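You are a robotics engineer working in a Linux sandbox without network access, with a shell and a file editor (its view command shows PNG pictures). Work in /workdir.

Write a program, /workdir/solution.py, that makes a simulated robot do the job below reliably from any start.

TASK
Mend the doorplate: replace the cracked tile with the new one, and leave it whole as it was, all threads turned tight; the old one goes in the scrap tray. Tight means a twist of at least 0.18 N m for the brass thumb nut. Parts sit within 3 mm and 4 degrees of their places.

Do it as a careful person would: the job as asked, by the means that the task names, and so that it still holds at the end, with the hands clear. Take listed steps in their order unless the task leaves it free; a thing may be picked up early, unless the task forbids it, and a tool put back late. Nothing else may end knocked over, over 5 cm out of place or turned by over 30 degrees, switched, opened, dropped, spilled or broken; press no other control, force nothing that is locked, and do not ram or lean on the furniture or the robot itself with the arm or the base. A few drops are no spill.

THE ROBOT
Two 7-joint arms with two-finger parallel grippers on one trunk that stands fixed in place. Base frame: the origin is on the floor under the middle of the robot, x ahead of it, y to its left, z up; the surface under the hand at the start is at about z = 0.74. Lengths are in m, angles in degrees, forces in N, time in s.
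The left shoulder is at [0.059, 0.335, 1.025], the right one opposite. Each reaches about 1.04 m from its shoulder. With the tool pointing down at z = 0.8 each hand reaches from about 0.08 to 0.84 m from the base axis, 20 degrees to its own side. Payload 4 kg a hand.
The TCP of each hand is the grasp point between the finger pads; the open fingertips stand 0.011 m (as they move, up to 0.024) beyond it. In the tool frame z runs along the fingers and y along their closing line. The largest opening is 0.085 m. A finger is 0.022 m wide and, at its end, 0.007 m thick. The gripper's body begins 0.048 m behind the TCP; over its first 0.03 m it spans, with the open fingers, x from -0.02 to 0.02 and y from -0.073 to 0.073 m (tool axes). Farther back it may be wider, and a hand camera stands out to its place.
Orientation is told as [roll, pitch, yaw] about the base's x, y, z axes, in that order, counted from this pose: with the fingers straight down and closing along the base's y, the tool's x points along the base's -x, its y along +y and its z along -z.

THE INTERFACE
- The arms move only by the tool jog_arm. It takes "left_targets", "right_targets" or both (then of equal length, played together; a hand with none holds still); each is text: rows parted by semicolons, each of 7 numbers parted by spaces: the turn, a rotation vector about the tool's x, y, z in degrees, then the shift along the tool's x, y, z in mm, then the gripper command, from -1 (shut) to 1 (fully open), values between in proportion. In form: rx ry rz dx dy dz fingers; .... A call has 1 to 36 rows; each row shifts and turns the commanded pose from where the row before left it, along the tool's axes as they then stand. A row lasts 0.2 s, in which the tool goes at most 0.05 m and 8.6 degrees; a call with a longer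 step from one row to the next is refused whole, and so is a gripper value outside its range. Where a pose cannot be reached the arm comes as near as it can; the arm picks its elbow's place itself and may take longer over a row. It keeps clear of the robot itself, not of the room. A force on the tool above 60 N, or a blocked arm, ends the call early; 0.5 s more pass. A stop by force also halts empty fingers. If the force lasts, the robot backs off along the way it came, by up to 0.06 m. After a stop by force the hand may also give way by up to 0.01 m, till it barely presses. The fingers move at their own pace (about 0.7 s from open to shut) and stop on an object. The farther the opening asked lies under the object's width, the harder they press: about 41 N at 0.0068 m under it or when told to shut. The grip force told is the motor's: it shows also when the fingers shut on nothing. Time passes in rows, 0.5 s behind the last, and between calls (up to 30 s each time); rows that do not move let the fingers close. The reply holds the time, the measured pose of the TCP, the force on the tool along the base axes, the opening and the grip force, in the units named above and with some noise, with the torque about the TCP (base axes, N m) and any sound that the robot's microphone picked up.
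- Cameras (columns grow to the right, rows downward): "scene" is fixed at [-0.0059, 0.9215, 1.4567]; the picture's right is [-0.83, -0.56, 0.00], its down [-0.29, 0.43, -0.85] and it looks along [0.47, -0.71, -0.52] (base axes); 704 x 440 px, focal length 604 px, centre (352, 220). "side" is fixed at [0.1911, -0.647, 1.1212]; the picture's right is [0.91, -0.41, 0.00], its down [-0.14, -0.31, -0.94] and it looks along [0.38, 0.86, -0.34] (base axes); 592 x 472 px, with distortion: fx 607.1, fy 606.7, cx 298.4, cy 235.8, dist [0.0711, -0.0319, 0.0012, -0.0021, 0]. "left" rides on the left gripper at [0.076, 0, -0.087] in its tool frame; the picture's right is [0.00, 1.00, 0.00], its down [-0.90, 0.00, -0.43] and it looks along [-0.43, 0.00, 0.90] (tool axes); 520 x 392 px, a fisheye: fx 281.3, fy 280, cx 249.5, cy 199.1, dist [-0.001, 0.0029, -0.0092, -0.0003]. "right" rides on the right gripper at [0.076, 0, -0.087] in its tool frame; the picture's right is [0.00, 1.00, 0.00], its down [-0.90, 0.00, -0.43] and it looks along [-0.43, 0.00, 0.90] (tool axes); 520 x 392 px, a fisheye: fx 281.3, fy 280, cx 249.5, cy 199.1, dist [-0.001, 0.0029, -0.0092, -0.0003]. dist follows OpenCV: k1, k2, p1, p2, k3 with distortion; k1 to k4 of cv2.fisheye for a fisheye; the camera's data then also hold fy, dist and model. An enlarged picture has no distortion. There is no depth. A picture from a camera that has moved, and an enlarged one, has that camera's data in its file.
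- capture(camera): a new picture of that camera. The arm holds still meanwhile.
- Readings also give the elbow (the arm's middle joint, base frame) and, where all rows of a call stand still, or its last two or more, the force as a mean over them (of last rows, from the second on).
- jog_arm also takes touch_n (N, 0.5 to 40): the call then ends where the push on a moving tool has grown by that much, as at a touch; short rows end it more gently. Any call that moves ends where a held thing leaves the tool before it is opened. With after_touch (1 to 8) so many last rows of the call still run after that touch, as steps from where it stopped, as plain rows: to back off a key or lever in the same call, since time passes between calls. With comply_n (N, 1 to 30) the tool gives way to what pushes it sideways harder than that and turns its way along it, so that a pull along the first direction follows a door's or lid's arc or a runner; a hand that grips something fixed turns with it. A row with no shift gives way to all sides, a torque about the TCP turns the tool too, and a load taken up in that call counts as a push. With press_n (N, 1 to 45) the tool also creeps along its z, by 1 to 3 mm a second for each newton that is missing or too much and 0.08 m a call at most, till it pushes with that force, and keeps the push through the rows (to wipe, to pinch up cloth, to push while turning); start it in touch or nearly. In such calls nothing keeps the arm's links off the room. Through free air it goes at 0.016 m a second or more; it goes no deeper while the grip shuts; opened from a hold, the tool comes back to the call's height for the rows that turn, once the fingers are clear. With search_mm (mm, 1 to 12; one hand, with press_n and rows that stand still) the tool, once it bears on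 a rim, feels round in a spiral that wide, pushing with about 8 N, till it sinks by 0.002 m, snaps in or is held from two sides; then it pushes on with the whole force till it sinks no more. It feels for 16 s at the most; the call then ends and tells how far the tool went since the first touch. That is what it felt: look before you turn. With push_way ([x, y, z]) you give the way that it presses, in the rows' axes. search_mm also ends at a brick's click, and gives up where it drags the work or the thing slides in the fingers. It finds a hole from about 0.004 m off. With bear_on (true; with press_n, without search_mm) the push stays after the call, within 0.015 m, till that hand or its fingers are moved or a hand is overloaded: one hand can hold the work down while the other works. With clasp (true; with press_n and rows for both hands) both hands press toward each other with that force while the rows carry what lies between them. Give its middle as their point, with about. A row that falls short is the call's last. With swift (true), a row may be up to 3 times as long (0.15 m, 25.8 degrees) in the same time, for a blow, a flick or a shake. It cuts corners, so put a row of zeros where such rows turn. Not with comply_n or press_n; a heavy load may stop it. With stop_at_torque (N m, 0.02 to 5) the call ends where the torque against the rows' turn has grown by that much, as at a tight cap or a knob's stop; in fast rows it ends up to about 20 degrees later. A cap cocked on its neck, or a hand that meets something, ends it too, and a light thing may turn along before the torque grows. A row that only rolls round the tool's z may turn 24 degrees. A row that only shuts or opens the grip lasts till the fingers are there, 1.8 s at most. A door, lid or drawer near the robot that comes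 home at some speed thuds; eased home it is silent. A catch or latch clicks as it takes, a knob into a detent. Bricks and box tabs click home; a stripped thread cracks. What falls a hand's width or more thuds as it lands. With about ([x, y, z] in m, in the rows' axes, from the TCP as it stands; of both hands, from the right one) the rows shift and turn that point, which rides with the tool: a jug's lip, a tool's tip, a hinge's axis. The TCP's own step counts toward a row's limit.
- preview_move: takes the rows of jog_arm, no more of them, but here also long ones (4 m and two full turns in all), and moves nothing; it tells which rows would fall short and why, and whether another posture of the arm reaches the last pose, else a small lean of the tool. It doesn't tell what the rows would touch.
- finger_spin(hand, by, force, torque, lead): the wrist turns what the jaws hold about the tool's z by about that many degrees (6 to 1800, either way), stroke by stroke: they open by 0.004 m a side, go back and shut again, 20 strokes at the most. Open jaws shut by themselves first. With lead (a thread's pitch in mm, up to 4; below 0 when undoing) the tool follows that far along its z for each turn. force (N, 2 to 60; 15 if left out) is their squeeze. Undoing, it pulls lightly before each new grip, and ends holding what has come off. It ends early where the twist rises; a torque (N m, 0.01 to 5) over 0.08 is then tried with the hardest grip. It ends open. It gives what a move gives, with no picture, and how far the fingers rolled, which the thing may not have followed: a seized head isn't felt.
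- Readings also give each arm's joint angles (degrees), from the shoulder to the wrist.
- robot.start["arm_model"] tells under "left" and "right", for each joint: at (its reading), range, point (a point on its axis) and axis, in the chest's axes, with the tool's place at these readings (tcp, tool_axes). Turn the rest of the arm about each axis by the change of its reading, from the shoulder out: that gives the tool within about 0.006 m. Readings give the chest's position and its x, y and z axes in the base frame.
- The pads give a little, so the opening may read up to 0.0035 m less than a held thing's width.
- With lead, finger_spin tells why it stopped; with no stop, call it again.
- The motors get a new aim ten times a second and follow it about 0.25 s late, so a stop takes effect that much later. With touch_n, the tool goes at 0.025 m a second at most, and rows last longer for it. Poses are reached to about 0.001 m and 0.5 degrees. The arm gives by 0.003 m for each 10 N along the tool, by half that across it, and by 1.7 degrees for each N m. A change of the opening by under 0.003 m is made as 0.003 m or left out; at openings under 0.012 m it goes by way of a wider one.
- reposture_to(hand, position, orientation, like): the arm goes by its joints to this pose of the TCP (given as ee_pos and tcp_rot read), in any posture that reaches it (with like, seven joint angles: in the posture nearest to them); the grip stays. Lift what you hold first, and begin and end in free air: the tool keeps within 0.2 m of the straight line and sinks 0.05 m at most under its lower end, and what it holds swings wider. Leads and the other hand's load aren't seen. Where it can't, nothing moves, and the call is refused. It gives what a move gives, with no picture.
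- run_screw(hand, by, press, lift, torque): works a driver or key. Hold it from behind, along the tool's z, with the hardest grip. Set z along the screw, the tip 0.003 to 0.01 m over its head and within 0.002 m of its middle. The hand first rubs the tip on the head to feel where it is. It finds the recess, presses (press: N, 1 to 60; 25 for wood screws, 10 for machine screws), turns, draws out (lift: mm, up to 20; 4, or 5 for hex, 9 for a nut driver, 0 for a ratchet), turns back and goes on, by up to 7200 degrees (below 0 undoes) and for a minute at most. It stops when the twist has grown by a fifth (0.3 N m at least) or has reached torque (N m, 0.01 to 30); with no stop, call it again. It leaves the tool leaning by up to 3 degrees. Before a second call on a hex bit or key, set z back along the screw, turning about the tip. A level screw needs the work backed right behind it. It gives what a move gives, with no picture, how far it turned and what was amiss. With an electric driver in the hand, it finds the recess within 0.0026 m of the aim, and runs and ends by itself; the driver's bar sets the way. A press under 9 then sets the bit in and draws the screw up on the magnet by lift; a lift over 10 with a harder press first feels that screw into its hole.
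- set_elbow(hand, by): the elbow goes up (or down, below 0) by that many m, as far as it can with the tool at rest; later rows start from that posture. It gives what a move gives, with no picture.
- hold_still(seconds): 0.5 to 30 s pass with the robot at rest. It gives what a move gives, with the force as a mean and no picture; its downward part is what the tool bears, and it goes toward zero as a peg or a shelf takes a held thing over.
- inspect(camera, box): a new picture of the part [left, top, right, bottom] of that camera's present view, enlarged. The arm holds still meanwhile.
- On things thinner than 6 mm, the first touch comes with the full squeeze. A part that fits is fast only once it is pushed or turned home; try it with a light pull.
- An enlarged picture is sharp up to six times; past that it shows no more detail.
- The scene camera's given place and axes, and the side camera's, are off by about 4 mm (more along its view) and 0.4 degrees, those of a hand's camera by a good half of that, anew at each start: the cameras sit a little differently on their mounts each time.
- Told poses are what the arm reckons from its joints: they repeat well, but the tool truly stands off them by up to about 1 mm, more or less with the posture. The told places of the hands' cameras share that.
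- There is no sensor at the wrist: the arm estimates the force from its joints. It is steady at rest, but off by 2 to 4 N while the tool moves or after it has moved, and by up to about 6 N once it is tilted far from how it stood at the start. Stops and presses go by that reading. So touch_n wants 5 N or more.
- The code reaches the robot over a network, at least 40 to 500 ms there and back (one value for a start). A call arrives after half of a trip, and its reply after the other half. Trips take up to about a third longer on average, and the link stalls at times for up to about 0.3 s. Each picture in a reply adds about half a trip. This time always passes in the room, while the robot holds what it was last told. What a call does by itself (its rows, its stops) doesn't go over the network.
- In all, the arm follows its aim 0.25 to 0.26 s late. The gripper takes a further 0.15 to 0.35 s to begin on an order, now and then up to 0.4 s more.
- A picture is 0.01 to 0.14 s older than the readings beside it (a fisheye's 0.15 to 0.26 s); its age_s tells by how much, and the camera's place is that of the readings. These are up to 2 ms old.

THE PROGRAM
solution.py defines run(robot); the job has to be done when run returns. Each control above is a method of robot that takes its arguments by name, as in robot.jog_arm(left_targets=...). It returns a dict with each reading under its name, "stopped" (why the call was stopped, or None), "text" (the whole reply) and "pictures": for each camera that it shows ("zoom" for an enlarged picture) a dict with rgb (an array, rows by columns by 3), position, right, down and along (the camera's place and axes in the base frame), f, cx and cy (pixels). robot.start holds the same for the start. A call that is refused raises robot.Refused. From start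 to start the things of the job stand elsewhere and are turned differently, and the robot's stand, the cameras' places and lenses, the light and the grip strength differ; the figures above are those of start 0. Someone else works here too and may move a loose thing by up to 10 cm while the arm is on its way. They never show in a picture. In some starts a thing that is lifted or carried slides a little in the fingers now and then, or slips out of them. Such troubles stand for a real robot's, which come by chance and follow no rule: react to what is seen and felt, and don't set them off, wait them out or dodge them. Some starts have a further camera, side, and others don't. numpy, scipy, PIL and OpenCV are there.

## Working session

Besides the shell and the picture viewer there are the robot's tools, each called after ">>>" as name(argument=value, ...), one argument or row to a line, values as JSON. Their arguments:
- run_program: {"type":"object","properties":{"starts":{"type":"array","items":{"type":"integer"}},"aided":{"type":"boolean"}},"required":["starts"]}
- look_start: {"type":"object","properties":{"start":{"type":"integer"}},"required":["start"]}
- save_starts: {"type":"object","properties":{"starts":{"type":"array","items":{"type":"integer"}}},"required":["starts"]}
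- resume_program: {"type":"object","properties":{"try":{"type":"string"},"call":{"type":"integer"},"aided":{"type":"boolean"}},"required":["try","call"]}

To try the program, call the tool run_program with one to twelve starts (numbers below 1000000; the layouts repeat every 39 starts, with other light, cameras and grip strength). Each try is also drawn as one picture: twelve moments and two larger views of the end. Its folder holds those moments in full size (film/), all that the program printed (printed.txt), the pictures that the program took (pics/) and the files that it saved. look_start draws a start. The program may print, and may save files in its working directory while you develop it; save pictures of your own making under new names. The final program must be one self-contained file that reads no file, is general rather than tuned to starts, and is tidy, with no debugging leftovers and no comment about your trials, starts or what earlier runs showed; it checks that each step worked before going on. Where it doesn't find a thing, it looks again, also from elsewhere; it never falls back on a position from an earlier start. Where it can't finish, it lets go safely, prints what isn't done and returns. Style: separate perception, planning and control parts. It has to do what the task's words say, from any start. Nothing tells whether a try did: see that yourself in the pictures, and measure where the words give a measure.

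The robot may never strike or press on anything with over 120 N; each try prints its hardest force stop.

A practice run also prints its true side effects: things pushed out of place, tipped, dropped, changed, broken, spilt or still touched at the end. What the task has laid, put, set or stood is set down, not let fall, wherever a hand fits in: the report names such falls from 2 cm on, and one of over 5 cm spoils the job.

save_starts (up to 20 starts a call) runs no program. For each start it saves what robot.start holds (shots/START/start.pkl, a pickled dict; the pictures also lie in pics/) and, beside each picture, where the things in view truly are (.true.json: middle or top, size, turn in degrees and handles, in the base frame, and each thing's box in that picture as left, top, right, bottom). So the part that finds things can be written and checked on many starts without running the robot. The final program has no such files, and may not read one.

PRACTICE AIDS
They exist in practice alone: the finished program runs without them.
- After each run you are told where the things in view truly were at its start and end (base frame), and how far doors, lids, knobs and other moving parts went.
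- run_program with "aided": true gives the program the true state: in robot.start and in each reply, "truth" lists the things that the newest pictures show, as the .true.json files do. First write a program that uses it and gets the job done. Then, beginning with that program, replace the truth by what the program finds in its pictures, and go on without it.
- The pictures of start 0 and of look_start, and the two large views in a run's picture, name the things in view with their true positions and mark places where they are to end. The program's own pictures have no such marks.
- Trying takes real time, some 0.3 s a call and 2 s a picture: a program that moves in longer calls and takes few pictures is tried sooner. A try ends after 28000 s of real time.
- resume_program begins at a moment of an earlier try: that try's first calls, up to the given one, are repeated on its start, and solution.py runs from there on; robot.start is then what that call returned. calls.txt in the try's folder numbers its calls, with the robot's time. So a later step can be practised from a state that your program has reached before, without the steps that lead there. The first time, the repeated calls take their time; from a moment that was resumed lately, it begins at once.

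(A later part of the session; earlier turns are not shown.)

```bash
cd /workdir && cat dev/brief.sh dev/ed.py dev/debug.py dev/torture.py; ls runs | tail -30
```

```text
#!/bin/bash
# brief.sh RUN [from [to]]: the log without the fits
grep -v "      fit\|      match\|^ *File\|^    [a-z~^ ]\|  turn \|MEASURE F" /workdir/runs/$1/log.txt | awk -v a=${2:-0} -v b=${3:-99999} '{c=substr($2,2)+0} c>=a && c<=b' | sed 's/(right hand): the held.*//; s/(left hand): the held.*//; s/ t\[-0\.  0\.\]//; s/up\[ 0\.  0\. 10\.\]//; s/  */ /g' | cut -c1-170
def sub(f,a,b,n=1):
    s=open(f).read(); assert s.count(a)>=1,(f,a); assert n==0 or s.count(a)==1,('many',f,a); open(f,'w').write(s.replace(a,b))
def between(f,a,b,new):
    s=open(f).read(); i=s.index(a); j=s.index(b,i) if b else len(s); open(f,'w').write(s[:i]+new+s[j:])
H='src/00_head.py';P='src/10_parts.py'; Q='src/20_perception.py'; L='src/30_planning.py'; C='src/40_control.py'; J='src/50_job.py'; D='dev/debug.py'


# ---------------- development logging (not part of the final file) ----------------
import pickle, traceback, time as _time
np.set_printoptions(precision=1, suppress=True, linewidth=200)
_LOG = open('log.txt', 'w', buffering=1)
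_S = {'t': 0, 'calls': 0, 'pics': [], 'depth': 0}
def _p(*a): print('%6.1f c%d' % (_S['t'], _S['calls']), *a, file=_LOG)
def _d(p): return 'None' if p is None else '%s y%.1f t%s' % (p[:3, 3] * 1000, yaw_of(p), tilt_of(p))
def _pp(part, p): return 'mid %s low %.1f up%s foot %s' % (transform(p, part.middle) * 1000, part.lowest(p) * 1000, p[:3, 2] * 10, _d(part.footing(p)).split('] ', 1)[1])
def _truth(part, p):
    try:
        t = _S.get('truth') or []
        t = t['things'] if isinstance(t, dict) else t
        t = [x for x in t if part.name.split()[-1] in x['name'].split()[-1] and 'centre' in x]
        if not t: return ''
        m = transform(p, part.middle); x = min(t, key=lambda x: np.linalg.norm(x['centre'] - m))
        return '   TRUTH %s err %s tilt %s' % (x['name'][:7], (m - x['centre']) * 1000, x.get('tilt'))
    except Exception as e: return ' ?%r' % e
def _j(h): return 'j%s' % np.round(h.reading[h.side + '_joint angles']).astype(int)
class _Robot:
    def __init__(s, r): s.r = r; s.start = r.start; s.Refused = r.Refused
    def __getattr__(s, n):
        def f(**k):
            try: out = getattr(s.r, n)(**k)
            except s.r.Refused as e: _p('REFUSED', n, k, e); raise
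            _S['calls'] += 1; _S['t'] = out.get('time_s', _S['t'])
            if out.get('stopped') and 'as much as was asked' not in out['stopped']: _p('   stopped:', out['stopped'][:200])
            if out.get('pictures') and 'truth' in out: _S['truth'] = out['truth']
            for key in out:
                if 'sound' in key or 'heard' in key: _p('   SOUND', key, out[key])
            return out
        return f
def _wrap(owner, name, say):
    old = getattr(owner, name) if owner else globals()[name]
    def new(*a, **k):
        out = old(*a, **k); text = say(out, *a, **k)
        if text: _p(text)
        return out
    setattr(owner, name, new) if owner else globals().__setitem__(name, new)
_wrap(None, 'fit', lambda o, views, part, guess, *a, **k: (a[0] is not TUMBLED and (o.support > 0.4 or a[0] is not LOOSE)) and '      fit %s %.2f %s d%s' % (part.name, o.support, _d(o.pose), (o.pose[:3, 3] - guess[:3, 3]) * 1000) + (' mount %s' % _d(o.mount) if k.get('calibrate') else ''))
_wrap(None, 'measure', lambda o, view, part, *a, **k: '    MEASURE FAILED %s' % part.name if o is None else None)
_wrap(None, 'match', lambda o, view, part, c, reach, *a, **k: reach > 0.02 and '      match %s r%.2f %s' % (part.name, reach, ' '.join('%.2f%s' % (s, p[:2, 3] * 1000) for s, p in o)))
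_wrap(Planner, 'grasp', lambda o, pl, wanted, pose, *a: '  GRASP %s %s steps %d effort %.1f awk %.1f twist %.0f w%.0f hand %s' % (pl.part.name, o[0], o[1].steps, o[1].effort, pl.awkwardness(*o, pose), twist_of(o[0], pose @ o[1].hand), o[1].width * 1000, _d(pose @ o[1].hand)))
_wrap(Planner, 'parking', lambda o, pl, side, g, *a: '  parking %s hand %s' % (_pp(pl.part, o), _d(o @ g.hand)))
_wrap(Bench, 'see', lambda o, b, h, part, *a, **k: '  see %s %s%s' % (part.name, _pp(part, o), _truth(part, o)))
_wrap(Hand, 'rest', lambda o, h: '  rest %s %s' % (h.side, _j(h)))
_wrap(Handler, 'recover', lambda o, j, h, part, t: '  RECOVERED from: %s' % t)
_wrap(Hand, 'feel', lambda o, h, goal, *a: '  feel %s short %.1f xy%s F%s w%.1f %s' % (h.side, o * 1000, (h.pose[:2, 3] - goal[:2, 3]) * 1000, np.array(h.reading[h.side + '_ft_force']), h.width * 1000, ('touch ' if h.reading['stopped'] else '') + _j(h)))
_wrap(Hand, 'shut_on', lambda o, h, part, g: '  shut %s w%.1f f%.0f %s' % (part.name, h.width * 1000, h.reading[h.side + '_gripper_force'], _d(h.pose)))
_wrap(Hand, 'wiggle', lambda o, h, r: '  WIGGLE z%.1f' % (h.pose[2, 3] * 1000))
_wrap(None, 'turn_nut', lambda o, h, angle, *a, **k: '  turn %.0f yaw %.0f w%.1f z%.1f F%s T%.2f j7 %.0f' % (angle, h.yaw, h.width * 1000, h.pose[2, 3] * 1000, np.array(h.reading[h.side + '_ft_force']), h.reading[h.side + '_ft_torque'][2], h.reading[h.side + '_joint angles'][6]))
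_wrap(Handler, 'see_hold', lambda o, j, h, *a: '  hold %s' % _d(h.hold))
_wrap(Job, 'feel_height', lambda o, j: '  level %.1f' % (j.bench.z * 1000))
_wrap(Job, 'slide_plate', lambda o, j, g: '  SLID to %s' % _d(j.bench.plate))
_wrap(None, 'tighten', lambda o, h: '  TIGHTEN %.2f opened T%.2f' % (o, h.torque))
_blocked = Blocked.__init__
def _say_blocked(s, m): Trouble.__init__(s, m); _p('BLOCKED', m, *[(_j(h), _d(h.pose), 'aim', _d(h.aim)) for h in _S['job'].bench.hands.values() if h.side in m])
Blocked.__init__ = _say_blocked
_steps = Job.steps
def _logged(job):
    _S['job'] = job
    def one(name, step):
        def f():
            _p('==', name, _d(job.bench.plate))
            try: step()
            except Exception: _p(traceback.format_exc()); raise
            if name.startswith('measuring'): cv2.imwrite('table.png', job.bench.table.free[::-1, ::-1].astype('u1') * 255)
        return name, f
    return [one(*s) for s in _steps(job)]
Job.steps = _logged
_run = run
def run(robot):
    t = _time.time(); _run(_Robot(robot)); _p('end'); print('sim %.0f s, real %.0f s' % (_S['t'], _time.time() - t))


# ---------------- development only: repeated drops on and near the plate ----------------
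_T = {'n': 0}
def _things():
    t = _S.get('truth') or []
    return t['things'] if isinstance(t, dict) else t
def _save_views(o, views, part, guess):
    _T['n'] += 1
    pickle.dump(dict(calls=_S['calls'], mount=views[0].mount, clear=[np.packbits(v.clear) for v in views], part=part.name, guess=guess, out=o,
                     truth=_things(), pics=[{**v.picture, 'rgb': cv2.imencode('.png', v.picture['rgb'])[1]} for v in views]), open('tri%02d.pkl' % _T['n'], 'wb'))
    return '  TRI %d from %s%s' % (_T['n'], _pp(part, guess), _truth(part, guess))
_wrap(None, 'triangulate', _save_views)
def _torture(job, part, seat, count, spread):
    bench, handler, hand = job.bench, job.handler, job.hand
    rng = np.random.default_rng(int(abs(bench.robot.start['pictures']['scene']['position'][0]) * 1e5) + SEED + len(part.name))
    for k in range(count):
        state = {'dropped': False}; t0 = _S['t']
        def deliver():
            if state['dropped']: return handler.park(hand, hand)
            place = bench.plate @ seat
            way = hand.part_pose[:3, 3] - place[:3, 3]; way = heading(bearing(way) + rng.uniform(-40, 40))
            target = place[:2, 3] + way * rng.uniform(*spread)
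            yaw = yaw_of(turned_like(part, place, hand.part_pose)) if part.symmetry else yaw_of(hand.part_pose)
            yaw += rng.uniform(-15, 15)
            before = pose_at([*(target + way * 0.015), bench.z], yaw)
            handler.carry_over(hand, before)
            shut = hand.opening; pose = hand.part_pose; hand.part = None; hand.opening = hand.width + 0.012
            speed = rng.uniform(0, 0.015)
            hand.send([hand.row_to(moved(hand.aim, (*(-way * speed), 0))) for _ in range(3)]); hand.set_opening(shut)
            state['dropped'] = True
            _p('FORCED DROP', part.name, _d(pose))
            raise Slipped(f'the {part.name} was dropped for practice', pose)
        handler.bring(part, hand, deliver, lambda pose: state['dropped'] and not leans(pose) and pose[2, 3] < bench.z + 4 * MM)
        bench.approach_plate(hand, backed_off(job.easiest(FRAME.seat_at(0) @ plain_grasp(FRAME).hand), 0.08))
        _p('DONE DROP %s in %.0f s' % (part.name, _S['t'] - t0), ' '.join('%s:z%.0f/t%s' % (x['name'][:8].replace(' ', ''), x['centre'][2] * 1000, x.get('tilt')) for x in _things() if 'centre' in x and any(w in x['name'] for w in ('tile frame', 'number', 'nut', 'new', 'cracked'))))
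def _torture_steps(job):
    _S['job'] = job
    steps = _steps(job); (left, right) = job.nuts
    out = steps[:3] + [('nut drops', lambda: _torture(job, left, job.nuts[left], COUNTS[0], (0.0, 0.06)))]
    if any(COUNTS[1:]):
        out += steps[3:5] + [('frame drops', lambda: _torture(job, FRAME, FRAME.seat_at(0), COUNTS[1], (0.0, 0.08)))]
        out += steps[5:6] + [('tile drops', lambda: _torture(job, NEW_TILE, job.pocket, COUNTS[2], (0.0, 0.08)))]
    def one(name, step):
        def f():
            _p('==', name, _d(job.bench.plate))
            try: step()
            except Exception: _p(traceback.format_exc()); raise
        return name, f
    return [one(*s) for s in out]
Job.steps = _torture_steps
_real_print = print
def print(*a, **k):
    if k or not str(a[0]).startswith('Trying'): _real_print(*a, **k)
021_start6
021_start7
021_start9
022_start19
023_start2
024_start1
024_start12
024_start14
024_start19
024_start20
024_start22
024_start24
024_start38
024_start5
024_start6
024_start7
024_start9
025_start6
026_start0
026_start10
026_start11
026_start13
026_start15
026_start16
026_start18
026_start21
026_start23
026_start3
026_start6
026_start8
```

```bash
cd /workdir && head -60 runs/026_start18/log.txt | cut -c1-220
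```

```text
   0.0 c0 == finding the things None
   1.3 c2       match doorplate r0.55 0.59[ 580. -130.] 0.30[ 575. -180.] 0.27[585.  -77.5]
   3.8 c4       fit doorplate 0.81 [ 581.8 -127.9  737. ] y83.8 t[-0.3  0.1] d[ 1.8  2.1 -3. ]
   3.8 c4       fit doorplate 0.81 [ 581.8 -127.9  737. ] y83.8 t[-0.3  0.1] d[ 1.8  2.1 -3. ]
   5.9 c6       match scrap tray r0.55 0.74[647.5 132.5] 0.33[635.   77.5] 0.25[660.  187.5]
   8.0 c8       fit scrap tray 0.29 [647.2 133.7 739.9] y77.5 t[0. 0.] d[-0.3  1.2 -0.1]
   8.0 c8       fit scrap tray 0.29 [647.2 133.7 739.9] y77.5 t[0. 0.] d[-0.3  1.2 -0.1]
   8.0 c8     MEASURE FAILED scrap tray
  10.2 c10       fit scrap tray 0.02 [634.2  78.2 740. ] y72.2 t[ 0. -0.] d[-0.8  0.7  0. ]
  10.2 c10       fit scrap tray 0.02 [637.4  88.1 740. ] y78.6 t[0. 0.] d[-2.6  0.6 -0. ]
  10.2 c10     MEASURE FAILED scrap tray
  10.2 c11       match scrap tray r0.55 0.70[652.5 140. ] 0.33[645.  85.] 0.26[617.5 -75. ]
  10.2 c12       fit scrap tray 0.64 [651.2 134.6 739.9] y76.3 t[-0.  0.] d[-1.3 -5.4 -0.1]
  10.2 c12       fit scrap tray 0.64 [651.1 134.5 739.9] y76.3 t[-0.  0.] d[-1.4 -3.  -0.1]
  13.7 c14       match new tile r0.55 0.66[ 562.9 -354.3] 0.26[ 581.4 -372.9] 0.21[227.1  81.4]
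  16.6 c16       fit new tile 1.00 [ 571.5 -354.   737.5] y-138.9 t[  1.3 -10.1] d[  8.6   0.3 -10.5]
  16.6 c16 == measuring the doorplate [ 581.8 -127.9  740. ] y83.8 t[-0.  0.]
  30.1 c19   rest left j[  0  -4   1 121   0  64   1]
  47.0 c28       fit doorplate 0.85 [ 578.8 -130.6  735.1] y83.9 t[-0.1 -0.1] d[-3.  -2.7 -4.9] mount [-2.9 -2.7 -3.4] y-0.0 t[ 0.  -0.1]
  60.0 c31   feel right short 9.8 xy[ 0.1 -0.1] F[-0.7 -1.4  0.7] w75.2 touch j[166 -74 106  84  72  77  18]
  61.4 c32   level 739.8
  61.4 c32       fit doorplate 0.85 [ 578.8 -130.6  739.8] y83.9 t[-0. -0.] d[-0.  0. -0.] mount [-2.9 -0.7 -7.6] y-0.0 t[ 0.  -0.1]
  61.4 c32       fit digit 0.17 [ 573.4 -178.9  751.7] y83.7 t[0. 0.] d[-0.2  0.5 -0.1]
  61.4 c32       fit digit 0.07 [ 578.4 -130.5  751.7] y83.8 t[0. 0.] d[-0.3  0.2 -0.1]
  61.4 c32       fit digit 0.17 [583.7 -82.1 751.7] y82.2 t[0. 0.] d[-0.3 -0.1 -0.1]
  61.4 c32       fit digit 0.30 [583.8 -83.3 751.4] y-96.2 t[0. 0.] d[-0.1 -1.4 -0.4]
  61.4 c32       fit digit 0.64 [ 578.7 -130.6  751.4] y-96.4 t[-0.  0.] d[-0.1  0.1 -0.4]
  61.4 c32       fit digit 0.18 [ 573.6 -179.5  751.9] y-96.1 t[0. 0.] d[ 0.  -0.1  0.1]
  61.4 c32 == taking off the left thumb nut [ 578.8 -130.6  739.8] y-96.1 t[-0.  0.]
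  69.9 c35 BLOCKED the right hand cannot reach its goal ('j[ 175  -73   95   72   73   90 -157]', '[585.7 -60.3 851.6] y89.2 t[ 0.2 -0.1]', 'aim', '[588.4 -40.2 857.9] y38.9 t[-0.  0.]')
  69.9 c35 Traceback (most recent call last):
  File "solution.py", line 1950, in f
    try: step()
         ~~~~^^
  File "solution.py", line 1677, in take_off_nut
    _, grip = self.force_nut(nut, -160, loosen, 4)
              ~~~~~~~~~~~~~~^^^^^^^^^^^^^^^^^^^^^^
  File "solution.py", line 1657, in force_nut
    bench.approach_plate(hand, backed_off(local, LOOK_HEIGHT))
    ~~~~~~~~~~~~~~~~~~~~^^^^^^^^^^^^^^^^^^^^^^^^^^^^^^^^^^^^^^
  File "solution.py", line 1381, in approach_plate
    self.travel(hand, within_reach(hand.side, self.plate @ hover))
    ~~~~~~~~~~~^^^^^^^^^^^^^^^^^^^^^^^^^^^^^^^^^^^^^^^^^^^^^^^^^^^
  File "solution.py", line 1267, in travel
    hand.travel(goal, height)
    ~~~~~~~~~~~^^^^^^^^^^^^^^
  File "solution.py", line 1060, in travel
    self.go(goal)
    ~~~~~~~^^^^^^
  File "solution.py", line 1053, in go
    raise Blocked(f'the {self.side} hand cannot reach its goal')
<run_path>.Blocked: the right hand cannot reach its goal

  84.2 c38   rest right j[  2  -5   3 121   0  63   1]
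  87.6 c41   rest left j[  0  -4   1 121   0  64   1]
  87.6 c41 end
```

```bash
cd /workdir && dev/brief.sh 026_start0 838 | head -70
```

```text
1556.9 c841 FORCED DROP left thumb nut [536.6 89.3 793.7] y102.7 t[0.1 0. ]
1630.8 c893 TRI 10 from mid [494.3 143.6 753. ] low 744.7 up[ -0.5 0.4 -10. ] foot y177.6 t[2.3 2.7] TRUTH brass t err [ -4.7 0.6 -10. ] tilt 180
1630.8 c893 see left thumb nut mid [499. 143.5 763.8] low 756.3 up[ -0. 0. -10.] foot y-34.2 TRUTH brass t err [-0. 0.5 0.8] tilt 180
1630.8 c893 RECOVERED from: the left thumb nut was dropped for practice
1630.8 c893 GRASP left thumb nut right steps 2 effort 0.0 awk 0.1 twist 68 w25 hand [484.3 148.6 781.2] y160.8 t[-18. -52.]
1640.3 c897 see left thumb nut mid [498.3 143.2 763.9] low 756.4 up[ -0. 0. -10.] foot y-34.2 TRUTH brass t err [-0.7 0.2 0.9] tilt 180
1648.6 c901 feel right short -0.2 xy[0.5 0.4] F[-0.3 -1. 3.1] w35.6 j[ 91 72 40 74 24 47 -112]
1650.8 c902 shut left thumb nut w24.4 f39 [483.9 149. 781.3] y160.7 t[-18.2 -51.9]
1653.0 c903 parking mid [373.2 168.2 752.2] low 739.7 up[-9.4 3.3 0. ] foot y-19.3 hand [389.6 162.5 767.7] y160.7 t[11.6 33. ]
1663.7 c907 feel right short 8.9 xy[0.5 0.9] F[-0.3 -1.7 3. ] w24.4 touch j[ 37 68 -10 52 -21 78 -54]
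1669.0 c912 see left thumb nut mid [373.2 166.9 752.5] low 740.0 up[-9.5 3.2 0. ] foot y-19.0 t[ 0. -0.] TRUTH brass t err [ 0.2 -0.1 0.5] tilt 90
1669.0 c912 GRASP left thumb nut right steps 1 effort 0.0 awk 0.2 twist 79 w25 hand [353.8 173.6 764.8] y161.0 t[-17.9 -52. ]
1680.8 c915 rest right j[ 6 -4 7 121 0 64 0]
1687.3 c918 BLOCKED the right hand cannot reach its goal ('j[ 86 55 -4 83 54 73 -137]', '[309.7 145.8 838. ] y162.6 t[-16.3 -47.9]', 'aim', '[311.2 188.2 824.7] y161.1 t[
1696.8 c921 rest right j[ 5 -4 6 121 1 64 1]
1696.8 c921 RECOVERED from: the right hand cannot reach its goal
1696.8 c921 GRASP left thumb nut right steps 2 effort 0.0 awk 0.0 twist 13 w15 hand [373.2 166.9 769.5] y-109.0 t[ 0. -0.]
1723.3 c935 TRI 11 from mid [373.7 169.2 756.1] low 743.3 up[-9.5 3.1 -0.5] foot y-18.0 t[-0.8 -2.6] TRUTH brass t err [0.7 2.2 4.1] tilt 90
1723.3 c935 see left thumb nut mid [371.9 167.8 752.4] low 739.9 up[-9.4 3.4 0. ] foot y-20.0 t[ 0. -0.] TRUTH brass t err [-1.1 0.8 0.4] tilt 90
1734.3 c937 feel right short -0.4 xy[-0.6 -0.1] F[-0.8 -1.5 3.1] w25.2 j[ 47 56 -23 74 24 54 -4]
1735.7 c938 shut left thumb nut w15.2 f33 [371.5 167.8 769.2] y-110.0 t[-0. -0.3]
1738.5 c939 parking mid [373.2 168.2 752.2] low 739.7 up[-9.4 3.4 0. ] foot y-20.1 t[ 0. -0.] hand [373.2 168.2 769.2] y-110.1 t[ 0. -0.]
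1745.5 c942 feel right short 6.0 xy[-0.4 -0.4] F[-0.2 -1.4 3.4] w15.2 touch j[ 47 56 -22 74 23 54 -4]
1768.5 c956 TRI 12 from mid [373.8 168.9 754.5] low 741.6 up[-9.4 3.2 -0.6] foot y-18.9 t[-1.1 -3.2] TRUTH brass t err [0.8 0.9 2.5] tilt 90
1768.5 c956 see left thumb nut mid [372.2 168.6 753. ] low 740.5 up[-9.3 3.6 0. ] foot y-21.0 t[-0. -0.] TRUTH brass t err [-0.8 0.6 1. ] tilt 90
1768.5 c956 GRASP left thumb nut right steps 2 effort 0.0 awk 0.0 twist 11 w15 hand [372.2 168.6 770. ] y-111.0 t[-0. -0.]
1795.7 c968 TRI 13 from mid [374.1 169.7 756.3] low 743.4 up[-9.4 3.3 -0.5] foot y-19.2 t[-0.9 -2.6] TRUTH brass t err [1.1 1.7 4.3] tilt 90
1795.7 c968 see left thumb nut mid [372.3 168.6 753. ] low 740.5 up[-9.3 3.7 0. ] foot y-21.7 TRUTH brass t err [-0.7 0.6 1. ] tilt 90
1807.1 c970 feel right short -0.1 xy[-0.2 0.6] F[ 0.1 -1.4 3.6] w24.4 j[ 46 57 -24 73 25 55 -6]
1808.7 c971 shut left thumb nut w15.2 f30 [372.1 169. 769.9] y-111.9 t[0. 0.1]
1811.3 c972 parking mid [385.2 168.2 752.2] low 739.7 up[-9.3 3.7 0. ] foot y-21.9 t[ 0. -0.] hand [385.2 168.2 769.2] y-111.9 t[ 0. -0.]
1818.2 c975 feel right short 6.6 xy[-0. 0.4] F[-0.4 -1. 3.9] w15.2 touch j[ 45 58 -24 71 24 56 -5]
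1841.1 c989 TRI 14 from mid [386.4 170. 756.2] low 743.3 up[-9.3 3.6 -0.5] foot y-21.0 t[-1. -2.5] TRUTH brass t err [1.4 2. 4.2] tilt 90
1841.1 c989 see left thumb nut mid [384.3 168.7 752.5] low 740.0 up[-9.2 4. 0. ] foot y-23.8 t[0. 0.] TRUTH brass t err [-0.7 0.7 0.5] tilt 90
1841.1 c989 GRASP left thumb nut right steps 1 effort 0.0 awk 0.2 twist 83 w25 hand [365.5 177. 764.8] y156.2 t[-22.2 -50.3]
1849.9 c992 BLOCKED the right hand cannot reach its goal ('j[ 91 59 20 69 26 66 -125]', '[340.9 188.6 833.1] y146.7 t[-17.1 -38.2]', 'aim', '[324.3 195.1 824.7] y156.2 t[
1858.9 c995 rest right j[ 2 -5 3 121 0 64 1]
1858.9 c995 RECOVERED from: the right hand cannot reach its goal
1858.9 c995 GRASP left thumb nut right steps 2 effort 0.0 awk 0.0 twist 9 w15 hand [384.3 168.7 769.5] y-113.8 t[0. 0.]
1882.3 c1007 TRI 15 from mid [386.5 169.8 756.1] low 743.3 up[-9.3 3.6 -0.5] foot y-21.1 t[-0.9 -2.4] TRUTH brass t err [1.5 1.8 4.1] tilt 90
1882.3 c1007 see left thumb nut mid [384.4 168.6 752.3] low 739.8 up[-9.2 4. 0. ] foot y-23.6 t[0. 0.] TRUTH brass t err [-0.6 0.6 0.3] tilt 90
1893.9 c1009 feel right short -0.4 xy[-0.6 0.6] F[ 0.1 -1.9 3.2] w24.8 j[ 46 57 -22 72 23 56 -6]
1895.3 c1010 shut left thumb nut w15.2 f30 [383.8 169.1 768.8] y-113.6 t[-0.1 -0.1]
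1898.3 c1011 parking mid [385.2 168.2 752.2] low 739.7 up[-9.2 4. 0. ] foot y-23.6 hand [385.2 168.2 769.2] y-113.6 t[-0. 0.]
1905.5 c1014 feel right short 5.8 xy[-0.5 0.7] F[ 0.2 -0.4 3.4] w15.2 touch j[ 46 57 -22 72 23 56 -5]
1911.0 c1019 see left thumb nut mid [384.9 169.5 753.4] low 740.4 up[-9. 4.3 0.7] foot y-25.8 t[1.7 3.5] TRUTH brass t err [-0.1 0.5 1.4] tilt 90
1911.0 c1019 GRASP left thumb nut right steps 2 effort 0.0 awk 0.0 twist 7 w15 hand [385.9 169. 770.3] y-115.8 t[1.7 3.5]
1915.1 c1022 see left thumb nut mid [385.1 169.8 753.7] low 741.2 up[-9.1 4.1 0. ] foot y-24.1 TRUTH brass t err [0.1 0.8 1.7] tilt 90
1921.7 c1024 feel right short -0.0 xy[-0.4 -0.1] F[-0.6 -0.3 3.7] w24.8 j[ 46 57 -22 72 22 55 -5]
1923.1 c1025 shut left thumb nut w14.8 f30 [384.7 169.5 770.5] y-113.8 t[ 0.2 -0.1]
1925.7 c1026 parking mid [397.2 168.2 752.2] low 739.7 up[-9.1 4. 0. ] foot y-23.8 t[-0. -0.] hand [397.2 168.2 769.2] y-113.8 t[-0. -0.]
1932.5 c1029 feel right short 7.4 xy[-0. -0.6] F[-0.9 -0.8 3.1] w14.8 touch j[ 46 58 -21 70 22 56 -4]
1955.5 c1043 TRI 16 from mid [398. 168.5 756.1] low 743.2 up[-9.2 3.9 -0.5] foot y-22.7 t[-1. -2.5] TRUTH brass t err [1. 1.5 4.1] tilt 90
1955.5 c1043 see left thumb nut mid [396.3 167.3 752.2] low 739.7 up[-9.1 4.2 0. ] foot y-24.6 t[ 0. -0.] TRUTH brass t err [-0.7 0.3 0.2] tilt 90
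1955.5 c1043 GRASP left thumb nut right steps 1 effort 0.0 awk 0.2 twist 83 w25 hand [377.6 175.9 764.5] y155.4 t[-22.9 -50. ]
1963.6 c1046 BLOCKED the right hand cannot reach its goal ('j[ 92 61 24 67 24 67 -122]', '[350.5 189.2 831.7] y147.2 t[-18.3 -39.6]', 'aim', '[336.6 194.6 824.7] y155.4 t
1974.7 c1049 rest right j[ 4 -4 5 121 0 64 1]
1974.7 c1049 RECOVERED from: the right hand cannot reach its goal
1974.7 c1049 GRASP left thumb nut right steps 2 effort 0.0 awk 0.0 twist 9 w15 hand [396.3 167.3 769.2] y-114.6 t[ 0. -0.]
2003.7 c1065 TRI 17 from mid [398.1 168.5 756.1] low 743.2 up[-9.2 3.9 -0.5] foot y-22.7 t[-1.2 -2.8] TRUTH brass t err [1.1 1.5 4.1] tilt 90
2003.7 c1065 see left thumb nut mid [396.3 167.2 753.2] low 740.7 up[-9.1 4.2 0. ] foot y-24.6 t[ 0. -0.] TRUTH brass t err [-0.7 0.2 1.2] tilt 90
2015.1 c1067 feel right short -0.2 xy[0.8 0.1] F[ 1.4 -0.6 2. ] w24.8 j[ 46 58 -22 70 22 56 -5]
2016.6 c1068 shut left thumb nut w15.2 f30 [397.2 167.3 770.1] y-114.7 t[ 0. -0.1]
2019.2 c1069 parking mid [409.2 168.2 752.2] low 739.7 up[-9.1 4.2 0. ] foot y-24.6 t[ 0. -0.] hand [409.2 168.2 769.2] y-114.6 t[ 0. -0.]
2026.2 c1072 feel right short 6.6 xy[ 1.2 -0.2] F[ 0.3 -2.7 4.4] w14.8 touch j[ 45 58 -21 68 22 57 -3]
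2049.9 c1086 TRI 18 from mid [411.2 169.3 756. ] low 743.2 up[-9.1 4. -0.5] foot y-23.8 t[-1.2 -2.7] TRUTH brass t err [1.2 2.3 4. ] tilt 90
2049.9 c1086 see left thumb nut mid [409.6 168. 752.2] low 739.7 up[-9.1 4.2 0. ] foot y-25.1 t[ 0. -0.] TRUTH brass t err [-0.4 1. 0.2] tilt 90
2049.9 c1086 GRASP left thumb nut right steps 1 effort 0.0 awk 0.2 twist 82 w25 hand [391. 176.7 764.5] y154.9 t[-23.4 -49.8]
2059.4 c1089 BLOCKED the right hand cannot reach its goal ('j[ 92 62 24 65 25 68 -122]', '[360.3 191.8 830.7] y148.1 t[-19.4 -41.5]', 'aim', '[350.2 195.8 824.7] y154.8 t
2068.4 c1092 rest right j[ 1 -5 2 121 0 64 1]
```

```bash
cd /workdir && dev/brief.sh 026_start8 232 | head -60
```

```text
 414.9 c234 FORCED DROP left thumb nut [503.6 121.6 793.4] y161.9 t[-0.1 0.3]
 432.9 c247 TRI 4 from mid [487.3 114.8 746.2] low 737.7 up[ -0.7 -0.2 -10. ] foot y-125.8 t[-1.3 4.1] TRUTH brass t err [-0.7 -0.2 -0.8] tilt 180
 432.9 c247 see left thumb nut mid [488.4 115.3 747.7] low 740.2 up[ 0. 0. -10.] foot y-134.3 TRUTH brass t err [0.4 0.3 0.7] tilt 180
 432.9 c247 RECOVERED from: the left thumb nut was dropped for practice
 432.9 c247 GRASP left thumb nut right steps 2 effort 0.0 awk 0.0 twist 61 w25 hand [492.6 100.3 765. ] y-74.3 t[53. 14.8]
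 441.4 c251 see left thumb nut mid [489.5 115.1 747.8] low 740.3 up[ 0. 0. -10.] foot y-134.3 TRUTH brass t err [1.5 0.1 0.8] tilt 180
 448.8 c256 feel right short 5.4 xy[ 2. -6.3] F[-0.4 4.3 2.2] w35.3 touch j[-10 81 -59 85 7 31 90]
 460.1 c263 rest right j[ -4 -4 -2 121 0 63 2]
 475.8 c272 TRI 5 from mid [489.4 114.8 747.9] low 740.4 up[ 0. 0. -10.] foot y-134.3 t[ 0. -0.] TRUTH brass t err [ 1.4 -0.2 0.9] tilt 180
 475.8 c272 see left thumb nut mid [488.5 115.2 748. ] low 740.5 up[ 0. 0. -10.] foot y-134.3 TRUTH brass t err [0.5 0.2 1. ] tilt 180
 475.8 c272 RECOVERED from: the fingers met something on their way down to the left thumb nut
 475.8 c272 GRASP left thumb nut right steps 2 effort 0.0 awk 0.1 twist 62 w25 hand [473.5 119. 765.4] y165.7 t[-13.6 -53.3]
 486.0 c276 see left thumb nut mid [487.7 115. 747.9] low 740.4 up[ 0. 0. -10.] foot y-134.3 TRUTH brass t err [-0.3 -0. 0.9] tilt 180
 493.2 c280 feel right short 0.3 xy[0.8 0.1] F[ 0. 3.3 -0.8] w35.3 j[ 90 67 31 86 44 39 -127]
 494.4 c281 shut left thumb nut w24.8 f26 [473.1 119. 765.8] y165.6 t[-13.6 -53.1]
 496.7 c282 parking mid [472.3 118.3 752.3] low 739.8 up[ 7.1 -7. -0. ] foot y135.5 t[0. 0.] hand [459.9 130.5 767.8] y-44.5 t[-24.5 -25. ]
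 501.6 c285 BLOCKED the right hand cannot reach its goal ('j[ 68 57 1 72 46 64 -23]', '[466.5 125.3 821.1] y-109.6 t[-19.6 -36.9]', 'aim', '[459.9 130.5 821.8] y-44.5 t[-
 511.4 c288 rest right j[ 1 -4 2 121 0 64 1]
 511.4 c288 RECOVERED from: the right hand cannot reach its goal
 511.4 c288 parking mid [ 448.3 -325.7 752.3] low 739.8 up[-5. -8.6 -0. ] foot y59.8 t[ 0. -0.] hand [ 457. -310.7 767.8] y-120.2 t[-30.2 17.6]
 522.2 c294 feel right short 4.3 xy[0.5 0.5] F[0.1 0.9 0.3] w24.1 touch j[15 54 -7 92 30 67 20]
 526.5 c299 see left thumb nut mid [ 449.1 -325.5 752.3] low 739.8 up[-5.1 -8.6 0. ] foot y59.0 t[ 0. -0.] TRUTH brass t err [1.1 0.5 0.3] tilt 90
 526.5 c299 GRASP left thumb nut right steps 1 effort 0.0 awk 0.1 twist 60 w25 hand [ 438.6 -343.1 764.6] y-121.0 t[ 47.1 -28.3]
 534.0 c302 rest right j[ -6 -4 -4 121 0 63 2]
 538.4 c303 stopped: stopped in row 11 (right hand): the arm was blocked (upper arm on something outside); the commanded pose is now the measured one
 539.5 c304 BLOCKED the right hand was stopped: stopped in row 11 (right hand): the arm was blocked (upper arm on something outside); the commanded pose is now the measur
 546.6 c307 rest right j[ -1 -4 0 121 0 64 1]
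 546.6 c307 RECOVERED from: the right hand was stopped: stopped in row 11 (right hand): the arm was blocked (upper arm on something outside); the commanded pose is now th
 546.6 c307 GRASP left thumb nut right steps 2 effort 0.0 awk 0.0 twist 32 w15 hand [ 449.1 -325.5 769.3] y149.0 t[ 0. -0.]
 549.7 c310 see left thumb nut mid [ 448.4 -326.5 752.5] low 740.0 up[-5.2 -8.6 0. ] foot y58.9 t[-0. -0.] TRUTH brass t err [ 0.4 -0.5 0.5] tilt 90
 555.1 c312 feel right short 0.1 xy[-0.3 0.9] F[1.1 1.2 0.8] w25.2 j[ 3 37 3 118 -4 26 -27]
 556.3 c313 shut left thumb nut w15.1 f27 [ 448. -325.6 769.5] y149.3 t[0.1 0.1]
 558.6 c314 parking mid [ 460.3 -313.7 752.3] low 739.8 up[-5.1 -8.6 0. ] foot y59.3 t[ 0. -0.] hand [ 460.3 -313.7 769.3] y149.3 t[ 0. -0.]
 564.8 c317 feel right short 6.3 xy[-0.5 0.9] F[0.1 1.8 0.9] w15.1 touch j[ 5 38 3 115 -4 28 -29]
 583.6 c331 TRI 6 from mid [ 461.9 -314.2 755.8] low 743.0 up[-5.3 -8.5 -0.5] foot y57.9 t[ 2.4 -1.5] TRUTH brass t err [ 1.9 -1.2 3.8] tilt 90
 583.6 c331 see left thumb nut mid [ 460.3 -313.3 752.3] low 739.8 up[-5.2 -8.5 0. ] foot y58.5 t[0. 0.] TRUTH brass t err [ 0.3 -0.3 0.3] tilt 90
 583.6 c331 GRASP left thumb nut right steps 1 effort 0.0 awk 0.1 twist 58 w25 hand [ 449.6 -330.8 764.6] y-121.5 t[ 46.9 -28.7]
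 590.1 c332 stopped: stopped in row 8 (right hand): the arm was blocked (upper arm on something outside); the commanded pose is now the measured one
 591.1 c333 BLOCKED the right hand was stopped: stopped in row 8 (right hand): the arm was blocked (upper arm on something outside); the commanded pose is now the measure
 599.4 c336 rest right j[ -3 -5 -1 121 0 64 2]
 599.4 c336 RECOVERED from: the right hand was stopped: stopped in row 8 (right hand): the arm was blocked (upper arm on something outside); the commanded pose is now the
 599.4 c336 GRASP left thumb nut right steps 2 effort 0.0 awk 0.0 twist 35 w15 hand [ 460.3 -313.3 769.3] y148.5 t[0. 0.]
 616.9 c348 TRI 7 from mid [ 462.2 -314.3 755.6] low 742.7 up[-5.4 -8.4 -0.5] foot y57.4 t[ 2.6 -1.7] TRUTH brass t err [ 2.2 -1.3 3.6] tilt 90
 616.9 c348 see left thumb nut mid [ 460.2 -313.7 752.3] low 739.8 up[-5.1 -8.6 0. ] foot y59.5 t[-0. -0.] TRUTH brass t err [ 0.2 -0.7 0.3] tilt 90
 628.4 c350 feel right short -1.3 xy[-0.4 -0.2] F[1.1 1.4 0.1] w24.8 j[ 7 38 8 115 -10 28 -22]
 629.7 c351 shut left thumb nut w14.8 f24 [ 460.1 -314.1 768.5] y149.5 t[-0. 0.1]
 632.3 c352 parking mid [ 460.3 -301.7 752.3] low 739.8 up[-5.1 -8.6 0. ] foot y59.6 hand [ 460.3 -301.7 769.3] y149.6 t[-0. 0.]
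 638.4 c355 feel right short 5.3 xy[ 0.5 -0. ] F[0. 2. 1.2] w14.8 touch j[ 10 38 8 115 -10 28 -24]
 642.9 c360 see left thumb nut mid [ 460.3 -302.2 752.4] low 739.9 up[-5.1 -8.6 0. ] foot y59.6 t[0. 0.] TRUTH brass t err [ 0.3 -0.2 0.4] tilt 90
 642.9 c360 GRASP left thumb nut right steps 1 effort 0.0 awk 0.1 twist 57 w25 hand [ 449.9 -319.9 764.8] y-120.4 t[ 47.4 -27.8]
 647.3 c361 stopped: stopped in row 10 (right hand): the arm was blocked (upper arm on something outside); the commanded pose is now the measured one
 648.4 c362 BLOCKED the right hand was stopped: stopped in row 10 (right hand): the arm was blocked (upper arm on something outside); the commanded pose is now the measur
 653.9 c365 rest right j[ -6 -4 -4 121 0 63 2]
 653.9 c365 RECOVERED from: the right hand was stopped: stopped in row 10 (right hand): the arm was blocked (upper arm on something outside); the commanded pose is now th
 653.9 c365 GRASP left thumb nut right steps 2 effort 0.0 awk 0.0 twist 35 w15 hand [ 460.3 -302.2 769.4] y149.6 t[0. 0.]
 671.3 c377 TRI 8 from mid [ 462.2 -302.6 755.8] low 742.9 up[-5.4 -8.4 -0.5] foot y57.6 t[ 2.5 -1.6] TRUTH brass t err [ 2.2 -0.6 3.8] tilt 90
 671.3 c377 see left thumb nut mid [ 460. -302.2 752.3] low 739.8 up[-5.2 -8.5 0. ] foot y58.4 t[0. 0.] TRUTH brass t err [ 0. -0.2 0.3] tilt 90
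 682.8 c379 feel right short 0.4 xy[0.3 0.3] F[0.8 1.6 0.9] w24.8 j[ 9 38 8 115 -10 28 -26]
 684.1 c380 shut left thumb nut w14.8 f24 [ 460.5 -301.9 769.7] y148.3 t[0.2 0.1]
 686.5 c381 parking mid [ 460.3 -301.7 752.3] low 739.8 up[-5.3 -8.5 0. ] foot y58.3 t[-0. -0.] hand [ 460.3 -301.7 769.3] y148.3 t[-0. -0.]
```

```bash
cd /workdir && dev/brief.sh 026_start11 451 | head -44
```

```text
 790.1 c453 FORCED DROP left thumb nut [415.4 40.6 793.7] y-75.6 t[ 0. -0.1]
 815.6 c473 TRI 8 from mid [434.3 61.2 748.6] low 738.5 up[ 2.2 -0.3 9.7] foot y-75.6 t[ 1.6 12.9] TRUTH brass t err [ 6.3 0.2 -14.4] tilt 180
 815.6 c473 see left thumb nut mid [428.5 60.4 764.7] low 757.2 up[ 0. -0. -10.] foot y139.0 TRUTH brass t err [ 0.5 -0.6 1.7] tilt 180
 815.6 c473 RECOVERED from: the left thumb nut was dropped for practice
 815.6 c473 GRASP left thumb nut right steps 2 effort 0.0 awk 0.1 twist 64 w25 hand [433.5 45.8 782. ] y-71.0 t[52. 17.9]
 827.4 c477 see left thumb nut mid [429.4 59.6 764.5] low 757.0 up[ 0. -0. -10.] foot y139.0 TRUTH brass t err [ 1.4 -1.4 1.5] tilt 180
 834.4 c481 feel right short -0.3 xy[-0.2 -0.2] F[-0.2 0.2 1.4] w34.7 j[-18 80 -63 98 15 29 86]
 836.4 c482 shut left thumb nut w24.8 f41 [433.8 45.3 782.1] y-71.0 t[52. 17.9]
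 838.4 c483 parking mid [418.7 127.2 752.1] low 739.6 up[ 5.6 -8.3 0. ] foot y124.1 t[0. 0.] hand [409. 141.6 767.6] y-55.9 t[-29. -19.6]
 844.7 c486 BLOCKED the right hand cannot reach its goal ('j[ 44 70 -58 59 69 96 29]', '[409.5 140.8 824.2] y-57.8 t[-19.3 -15. ]', 'aim', '[409. 141.6 821.6] y-55.9 t[-2
 849.9 c488 stopped: stopped in row 13 (right hand): the arm was blocked; the commanded pose is now the measured one
 851.0 c489 BLOCKED the right hand was stopped: stopped in row 13 (right hand): the arm was blocked; the commanded pose is now the measured one ('j[ -66 54 -105 127 47 74
 853.7 c491 stopped: stopped in row 2 (right hand): the arm was blocked (upper arm on something outside); the commanded pose is now the measured one
 854.9 c492 BLOCKED the right hand was stopped: stopped in row 2 (right hand): the arm was blocked (upper arm on something outside); the commanded pose is now the measure
 856.8 c494 REFUSED reposture_to {'hand': 'right', 'position': [0.309, -0.335, 0.9949999999999999], 'orientation': [0, 0, 180], 'like': [0, -4, 0, 120, 0, 64, 0]} it foun
 857.7 c495 REFUSED reposture_to {'hand': 'right', 'position': [0.309, -0.335, 0.9949999999999999], 'orientation': [0, 0, 180], 'like': [0, -4, 0, 120, 0, 64, 0]} it foun
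 859.5 c496 REFUSED reposture_to {'hand': 'right', 'position': [0.309, -0.335, 0.9949999999999999], 'orientation': [0, 0, 180], 'like': [0, -4, 0, 120, 0, 64, 0]} it foun
 861.2 c497 REFUSED reposture_to {'hand': 'right', 'position': [0.309, -0.335, 0.9949999999999999], 'orientation': [0, 0, 180], 'like': [0, -4, 0, 120, 0, 64, 0]} it foun
 861.2 c497 rest right j[ -82 28 -108 119 28 72 -37]
 861.2 c497 RECOVERED from: the right hand was stopped: stopped in row 2 (right hand): the arm was blocked (upper arm on something outside); the commanded pose is now the
 861.2 c497 parking mid [ 322.7 -268.8 752.1] low 739.6 up[-5. 8.7 0. ] foot y-59.9 t[ 0. -0.] hand [ 331.4 -283.8 767.6] y120.1 t[30.3 17.6]
 871.1 c502 feel right short 8.2 xy[-0.2 0.2] F[-0.1 1. 1.9] w24.8 touch j[-50 59 -50 119 22 43 -71]
 875.6 c507 see left thumb nut mid [ 325. -265.9 752.4] low 739.9 up[-5.1 8.6 0. ] foot y-59.0 t[-0. -0.] TRUTH brass t err [-0. -0.9 0.4] tilt 90
 875.6 c507 GRASP left thumb nut right steps 1 effort 0.0 awk 0.1 twist 78 w25 hand [ 314.4 -248.3 764.7] y121.0 t[-47.2 -28.3]
 883.8 c510 rest right j[ -4 -4 -2 121 0 63 2]
 889.6 c514 see left thumb nut mid [ 323.9 -264.6 752.7] low 740.2 up[-5.1 8.6 0. ] foot y-59.5 TRUTH brass t err [-1.1 0.4 0.7] tilt 90
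 896.1 c518 feel right short 0.4 xy[-0.6 -1.1] F[ 0.7 -0.7 1.7] w35.3 j[ 91 62 32 129 28 33 -153]
 898.0 c519 shut left thumb nut w23.9 f41 [ 313.1 -247.8 765.5] y120.8 t[-47.3 -28. ]
 900.4 c520 parking mid [ 346.7 -268.8 747.1] low 739.6 up[-0. -0. 10.] foot y-89.2 t[ 0. -0.] hand [ 353. -279.4 767.6] y120.8 t[30. 17.9]
 909.3 c523 feel right short 6.8 xy[-0.2 -0.4] F[-0.9 0. 0.9] w23.9 touch j[-30 48 -21 116 -14 44 -35]
 913.6 c528 see left thumb nut mid [ 345.7 -268. 747.4] low 739.9 foot y-89.2 TRUTH brass t err [-0.3 -0. 0.4] tilt 0
 920.5 c531 rest right j[ -4 -4 -3 121 0 64 2]
 924.5 c534 DONE DROP left thumb nut in 152 s newtile:z754/t0 numberf:z758/t0 numbert:z758/t0 tilefra:z769/t0 brassth:z747/t0 brassth:z780/t0 cracked:z758/t0
 924.5 c534 GRASP left thumb nut left steps 0 effort 0.0 awk 0.0 twist 20 w25 hand [ 345.7 -268. 770. ] y135.8
 931.0 c537 rest right j[ -3 -4 -2 121 0 64 2]
 936.9 c540 BLOCKED the left hand cannot reach its goal ('j[ 55 56 -19 59 17 68 -32]', '[ 343.1 -231.9 834.8] y138.5 t[ 0.2 -0.1]', 'aim', '[ 345.7 -268. 825. ] y135.8 t[
 943.8 c543 rest left j[ 2 -5 3 121 1 64 0]
 943.8 c543 RECOVERED from: the left hand cannot reach its goal
 943.8 c543 GRASP left thumb nut left steps 0 effort 0.0 awk 0.0 twist 25 w25 hand [ 345.7 -268. 770. ] y90.8
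 949.6 c546 BLOCKED the left hand cannot reach its goal ('j[ 52 56 -26 60 23 66 8]', '[ 343.9 -233.9 837.4] y95.6 t[-1.7 0.1]', 'aim', '[ 345.7 -268.1 825. ] y90.8 t[0. 0
 951.1 c547 stopped: stopped in row 2 (left hand): the arm was blocked (hand on the other arm); the commanded pose is now the measured one
 952.2 c548 BLOCKED the left hand was stopped: stopped in row 2 (left hand): the arm was blocked (hand on the other arm); the commanded pose is now the measured one ('j[ 
 958.5 c551 rest left j[ -4 -4 -2 121 0 64 2]
 958.5 c551 RECOVERED from: the left hand was stopped: stopped in row 2 (left hand): the arm was blocked (hand on the other arm); the commanded pose is now the measured o
```

```bash
cd /workdir && dev/brief.sh 026_start16 246 | head -44; grep -c BLOCKED runs/026_*/log.txt; grep -h "was blocked\|force" runs/02[346]_*/log.txt | grep stopped: | cut -c1-160 | sed 's/.*(\(.*\) hand): //' | sort | uniq -c
```

```text
 452.1 c248 FORCED DROP left thumb nut [525.5 94.7 793.7] y-47.4 t[0.1 0.1]
 470.4 c261 TRI 3 from mid [524.1 102.2 760.7] low 747.8 up[-4.7 8.8 -0.5] foot y-61.8 t[-2.7 -1.5] TRUTH brass t err [-4.9 -1.8 -7.3] tilt 90
 470.4 c261 see left thumb nut mid [528.9 102.7 769.7] low 757.2 up[-4.1 9.1 0. ] foot y-65.8 TRUTH brass t err [-0.1 -1.3 1.7] tilt 90
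 470.4 c261 RECOVERED from: the left thumb nut was dropped for practice
 470.4 c261 GRASP left thumb nut right steps 2 effort 0.0 awk 0.1 twist 71 w25 hand [528.9 102.7 786.3] y-65.8
 481.1 c264 see left thumb nut mid [528.7 104.3 769.8] low 757.3 up[-4.2 9.1 0. ] foot y-65.3 TRUTH brass t err [-0.3 0.3 1.8] tilt 90
 486.3 c266 feel right short -0.4 xy[ 0.1 -0.4] F[-0.4 1. -0.7] w34.7 j[ 34 61 -20 58 20 64 61]
 487.9 c267 shut left thumb nut w23.9 f33 [528.8 103.9 786.1] y-65.1 t[-0.2 -0.2]
 489.9 c268 parking mid [468.8 65.4 752.3] low 739.8 up[-6.4 7.7 0. ] foot y-50.1 hand [468.8 65.4 768.9] y-50.1 t[-0. 0.]
 491.3 c269 stopped: stopped in row 2 
 492.9 c271 stopped: stopped in row 1 
 493.9 c272 BLOCKED the right hand was stopped: stopped in row 1 
 552.6 c323 TRI 4 from mid [458.7 88.4 747.5] low 740.0 up[ 0. 0. -10.] foot y-68.3 t[ 0. -0.] TRUTH brass t err [0.7 0.4 0.5] tilt 180
 552.6 c323 see left thumb nut mid [457.8 88. 748.4] low 740.9 up[ -0. 0. -10.] foot y-67.7 TRUTH brass t err [-0.2 -0. 1.4] tilt 180
 552.6 c323 RECOVERED from: the left thumb nut slipped out of the fingers
 552.6 c323 GRASP left thumb nut right steps 2 effort 0.0 awk 0.0 twist 56 w25 hand [442.4 90. 765.7] y172.3 t[ -7.3 -54.5]
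 564.8 c327 see left thumb nut mid [456.6 87.4 748.3] low 740.8 up[ -0. 0. -10.] foot y-67.7 TRUTH brass t err [-1.4 -0.6 1.3] tilt 180
 571.9 c331 feel right short -0.0 xy[0. 0.] F[-0.5 3.4 -0.3] w35.6 j[ 89 62 23 101 69 37 -149]
 573.6 c332 shut left thumb nut w24.5 f33 [441.3 89.4 765.7] y172.3 t[ -7.5 -54.5]
 576.0 c333 parking mid [444.8 65.4 752.3] low 739.8 up[-6.1 7.9 0. ] foot y-52.6 t[-0. -0.] hand [455.3 51.7 767.8] y127.4 t[27.8 21.3]
 584.5 c336 feel right short 7.5 xy[0.2 0.1] F[-1.5 0.4 2.4] w24.5 touch j[ 3 66 -45 81 7 48 -85]
 588.7 c341 see left thumb nut mid [446.2 67. 752.8] low 740.3 up[-6. 8. 0.] foot y-53.4 t[0. 0.] TRUTH brass t err [ 0.2 -0. 0.8] tilt 90
 588.7 c341 GRASP left thumb nut right steps 1 effort 0.0 awk 0.4 twist 102 w25 hand [434. 83.5 765.1] y126.6 t[-44.1 -32.8]
 598.6 c344 rest right j[ -4 -4 -3 121 0 64 1]
 607.2 c347 BLOCKED the right hand cannot reach its goal ('j[-84 -96 -72 61 -54 99 -76]', '[397.4 80.6 839.7] y131.2 t[-40. -29.9]', 'aim', '[407.2 119.6 824.8] y126.6 t[
 617.7 c350 rest right j[ -4 -4 -2 121 0 64 2]
 617.7 c350 RECOVERED from: the right hand cannot reach its goal
 617.7 c350 GRASP left thumb nut right steps 2 effort 0.0 awk 0.0 twist 9 w15 hand [446.2 67. 769.7] y-143.4 t[0. 0.]
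 621.9 c353 see left thumb nut mid [446.4 67.3 752.9] low 740.4 up[-5.9 8.1 0. ] foot y-53.8 t[ 0. -0.] TRUTH brass t err [0.4 0.3 0.9] tilt 90
 629.3 c357 feel right short -0.2 xy[0.2 0.3] F[-0.1 0.4 1.5] w25.6 j[ 38 52 -14 82 14 48 -20]
 630.6 c358 shut left thumb nut w14.8 f26 [446.5 67.6 769.7] y-143.8 t[-0.2 -0.1]
 632.5 c359 stopped: stopped in row 7 
 651.5 c373 TRI 5 from mid [445.5 69.1 752.4] low 739.9 up[-6.2 7.8 -0. ] foot y-51.3 t[-0. -0.] TRUTH brass t err [-0.5 0.1 0.4] tilt 90
 651.5 c373 see left thumb nut mid [445. 69.5 753.1] low 740.6 up[-6.2 7.8 0. ] foot y-51.5 TRUTH brass t err [-1. 0.5 1.1] tilt 90
 651.5 c373 RECOVERED from: the left thumb nut slipped out of the fingers
 651.5 c373 GRASP left thumb nut right steps 2 effort 0.0 awk 0.0 twist 8 w15 hand [445. 69.5 770.1] y-141.5
 658.6 c376 see left thumb nut mid [446. 69.4 753.2] low 740.7 up[-6.3 7.8 0. ] foot y-51.2 t[0. 0.] TRUTH brass t err [-0. 0.4 1.2] tilt 90
 664.0 c378 feel right short -0.6 xy[-0.2 -0.3] F[-1.9 0.8 0.7] w24.8 j[ 38 52 -13 82 14 48 -17]
 665.2 c379 shut left thumb nut w15.1 f23 [445.9 69.1 769.7] y-141.5 t[0. 0.3]
 667.5 c380 parking mid [456.8 65.4 752.3] low 739.8 up[-6.2 7.8 0. ] foot y-51.5 t[-0. -0.] hand [456.8 65.4 769.3] y-141.5 t[-0. -0.]
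 673.7 c383 feel right short 6.6 xy[ 0.3 -0.4] F[-1.8 0.4 2. ] w15.1 touch j[ 37 52 -13 81 14 49 -16]
 693.1 c397 TRI 6 from mid [458.3 65.5 756.2] low 743.4 up[-6.3 7.8 -0.4] foot y-51.1 t[-1.7 -1.4] TRUTH brass t err [1.3 0.5 4.2] tilt 90
 693.1 c397 see left thumb nut mid [456.3 65. 753. ] low 740.5 up[-6.1 7.9 0. ] foot y-52.3 t[ 0. -0.] TRUTH brass t err [-0.7 -0. 1. ] tilt 90
 693.1 c397 GRASP left thumb nut right steps 1 effort 0.0 awk 0.3 twist 100 w25 hand [443.8 81.2 765.3] y127.7 t[-43.5 -33.6]
runs/026_start0/log.txt:9
runs/026_start10/log.txt:0
runs/026_start11/log.txt:9
runs/026_start13/log.txt:0
runs/026_start15/log.txt:0
runs/026_start16/log.txt:6
runs/026_start18/log.txt:1
runs/026_start21/log.txt:0
runs/026_start23/log.txt:1
runs/026_start3/log.txt:0
runs/026_start6/log.txt:23
runs/026_start8/log.txt:7
      2 the arm was blocked (hand on the other arm); the commanded pose is now th
      2 the arm was blocked (hand on the other arm); the commanded pose is now the measured
      2 the arm was blocked (hand on the other arm); the commanded pose is now the measured one
      2 the arm was blocked (upper arm on something outside); the commanded po
      7 the arm was blocked (upper arm on something outside); the commanded pos
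      2 the arm was blocked (upper arm on something outside); the commanded pose is now 
      7 the arm was blocked (upper arm on something outside); the commanded pose is now t
      9 the arm was blocked (upper arm on something outside); the commanded pose is now the measured one
      1 the arm was blocked; the commanded pose is now the measured one
      1 the arm was blocked; the commanded pose is now the measured one ('j[ -66   54 -1
      1 the force on the tool passed its limit at 60 N (the readings are from a
      1 the force on the tool passed its limit at 60 N (the readings are from after the s
      1 the force on the tool passed its limit at 60 N (the readings are from after the stop); the commanded pose
```

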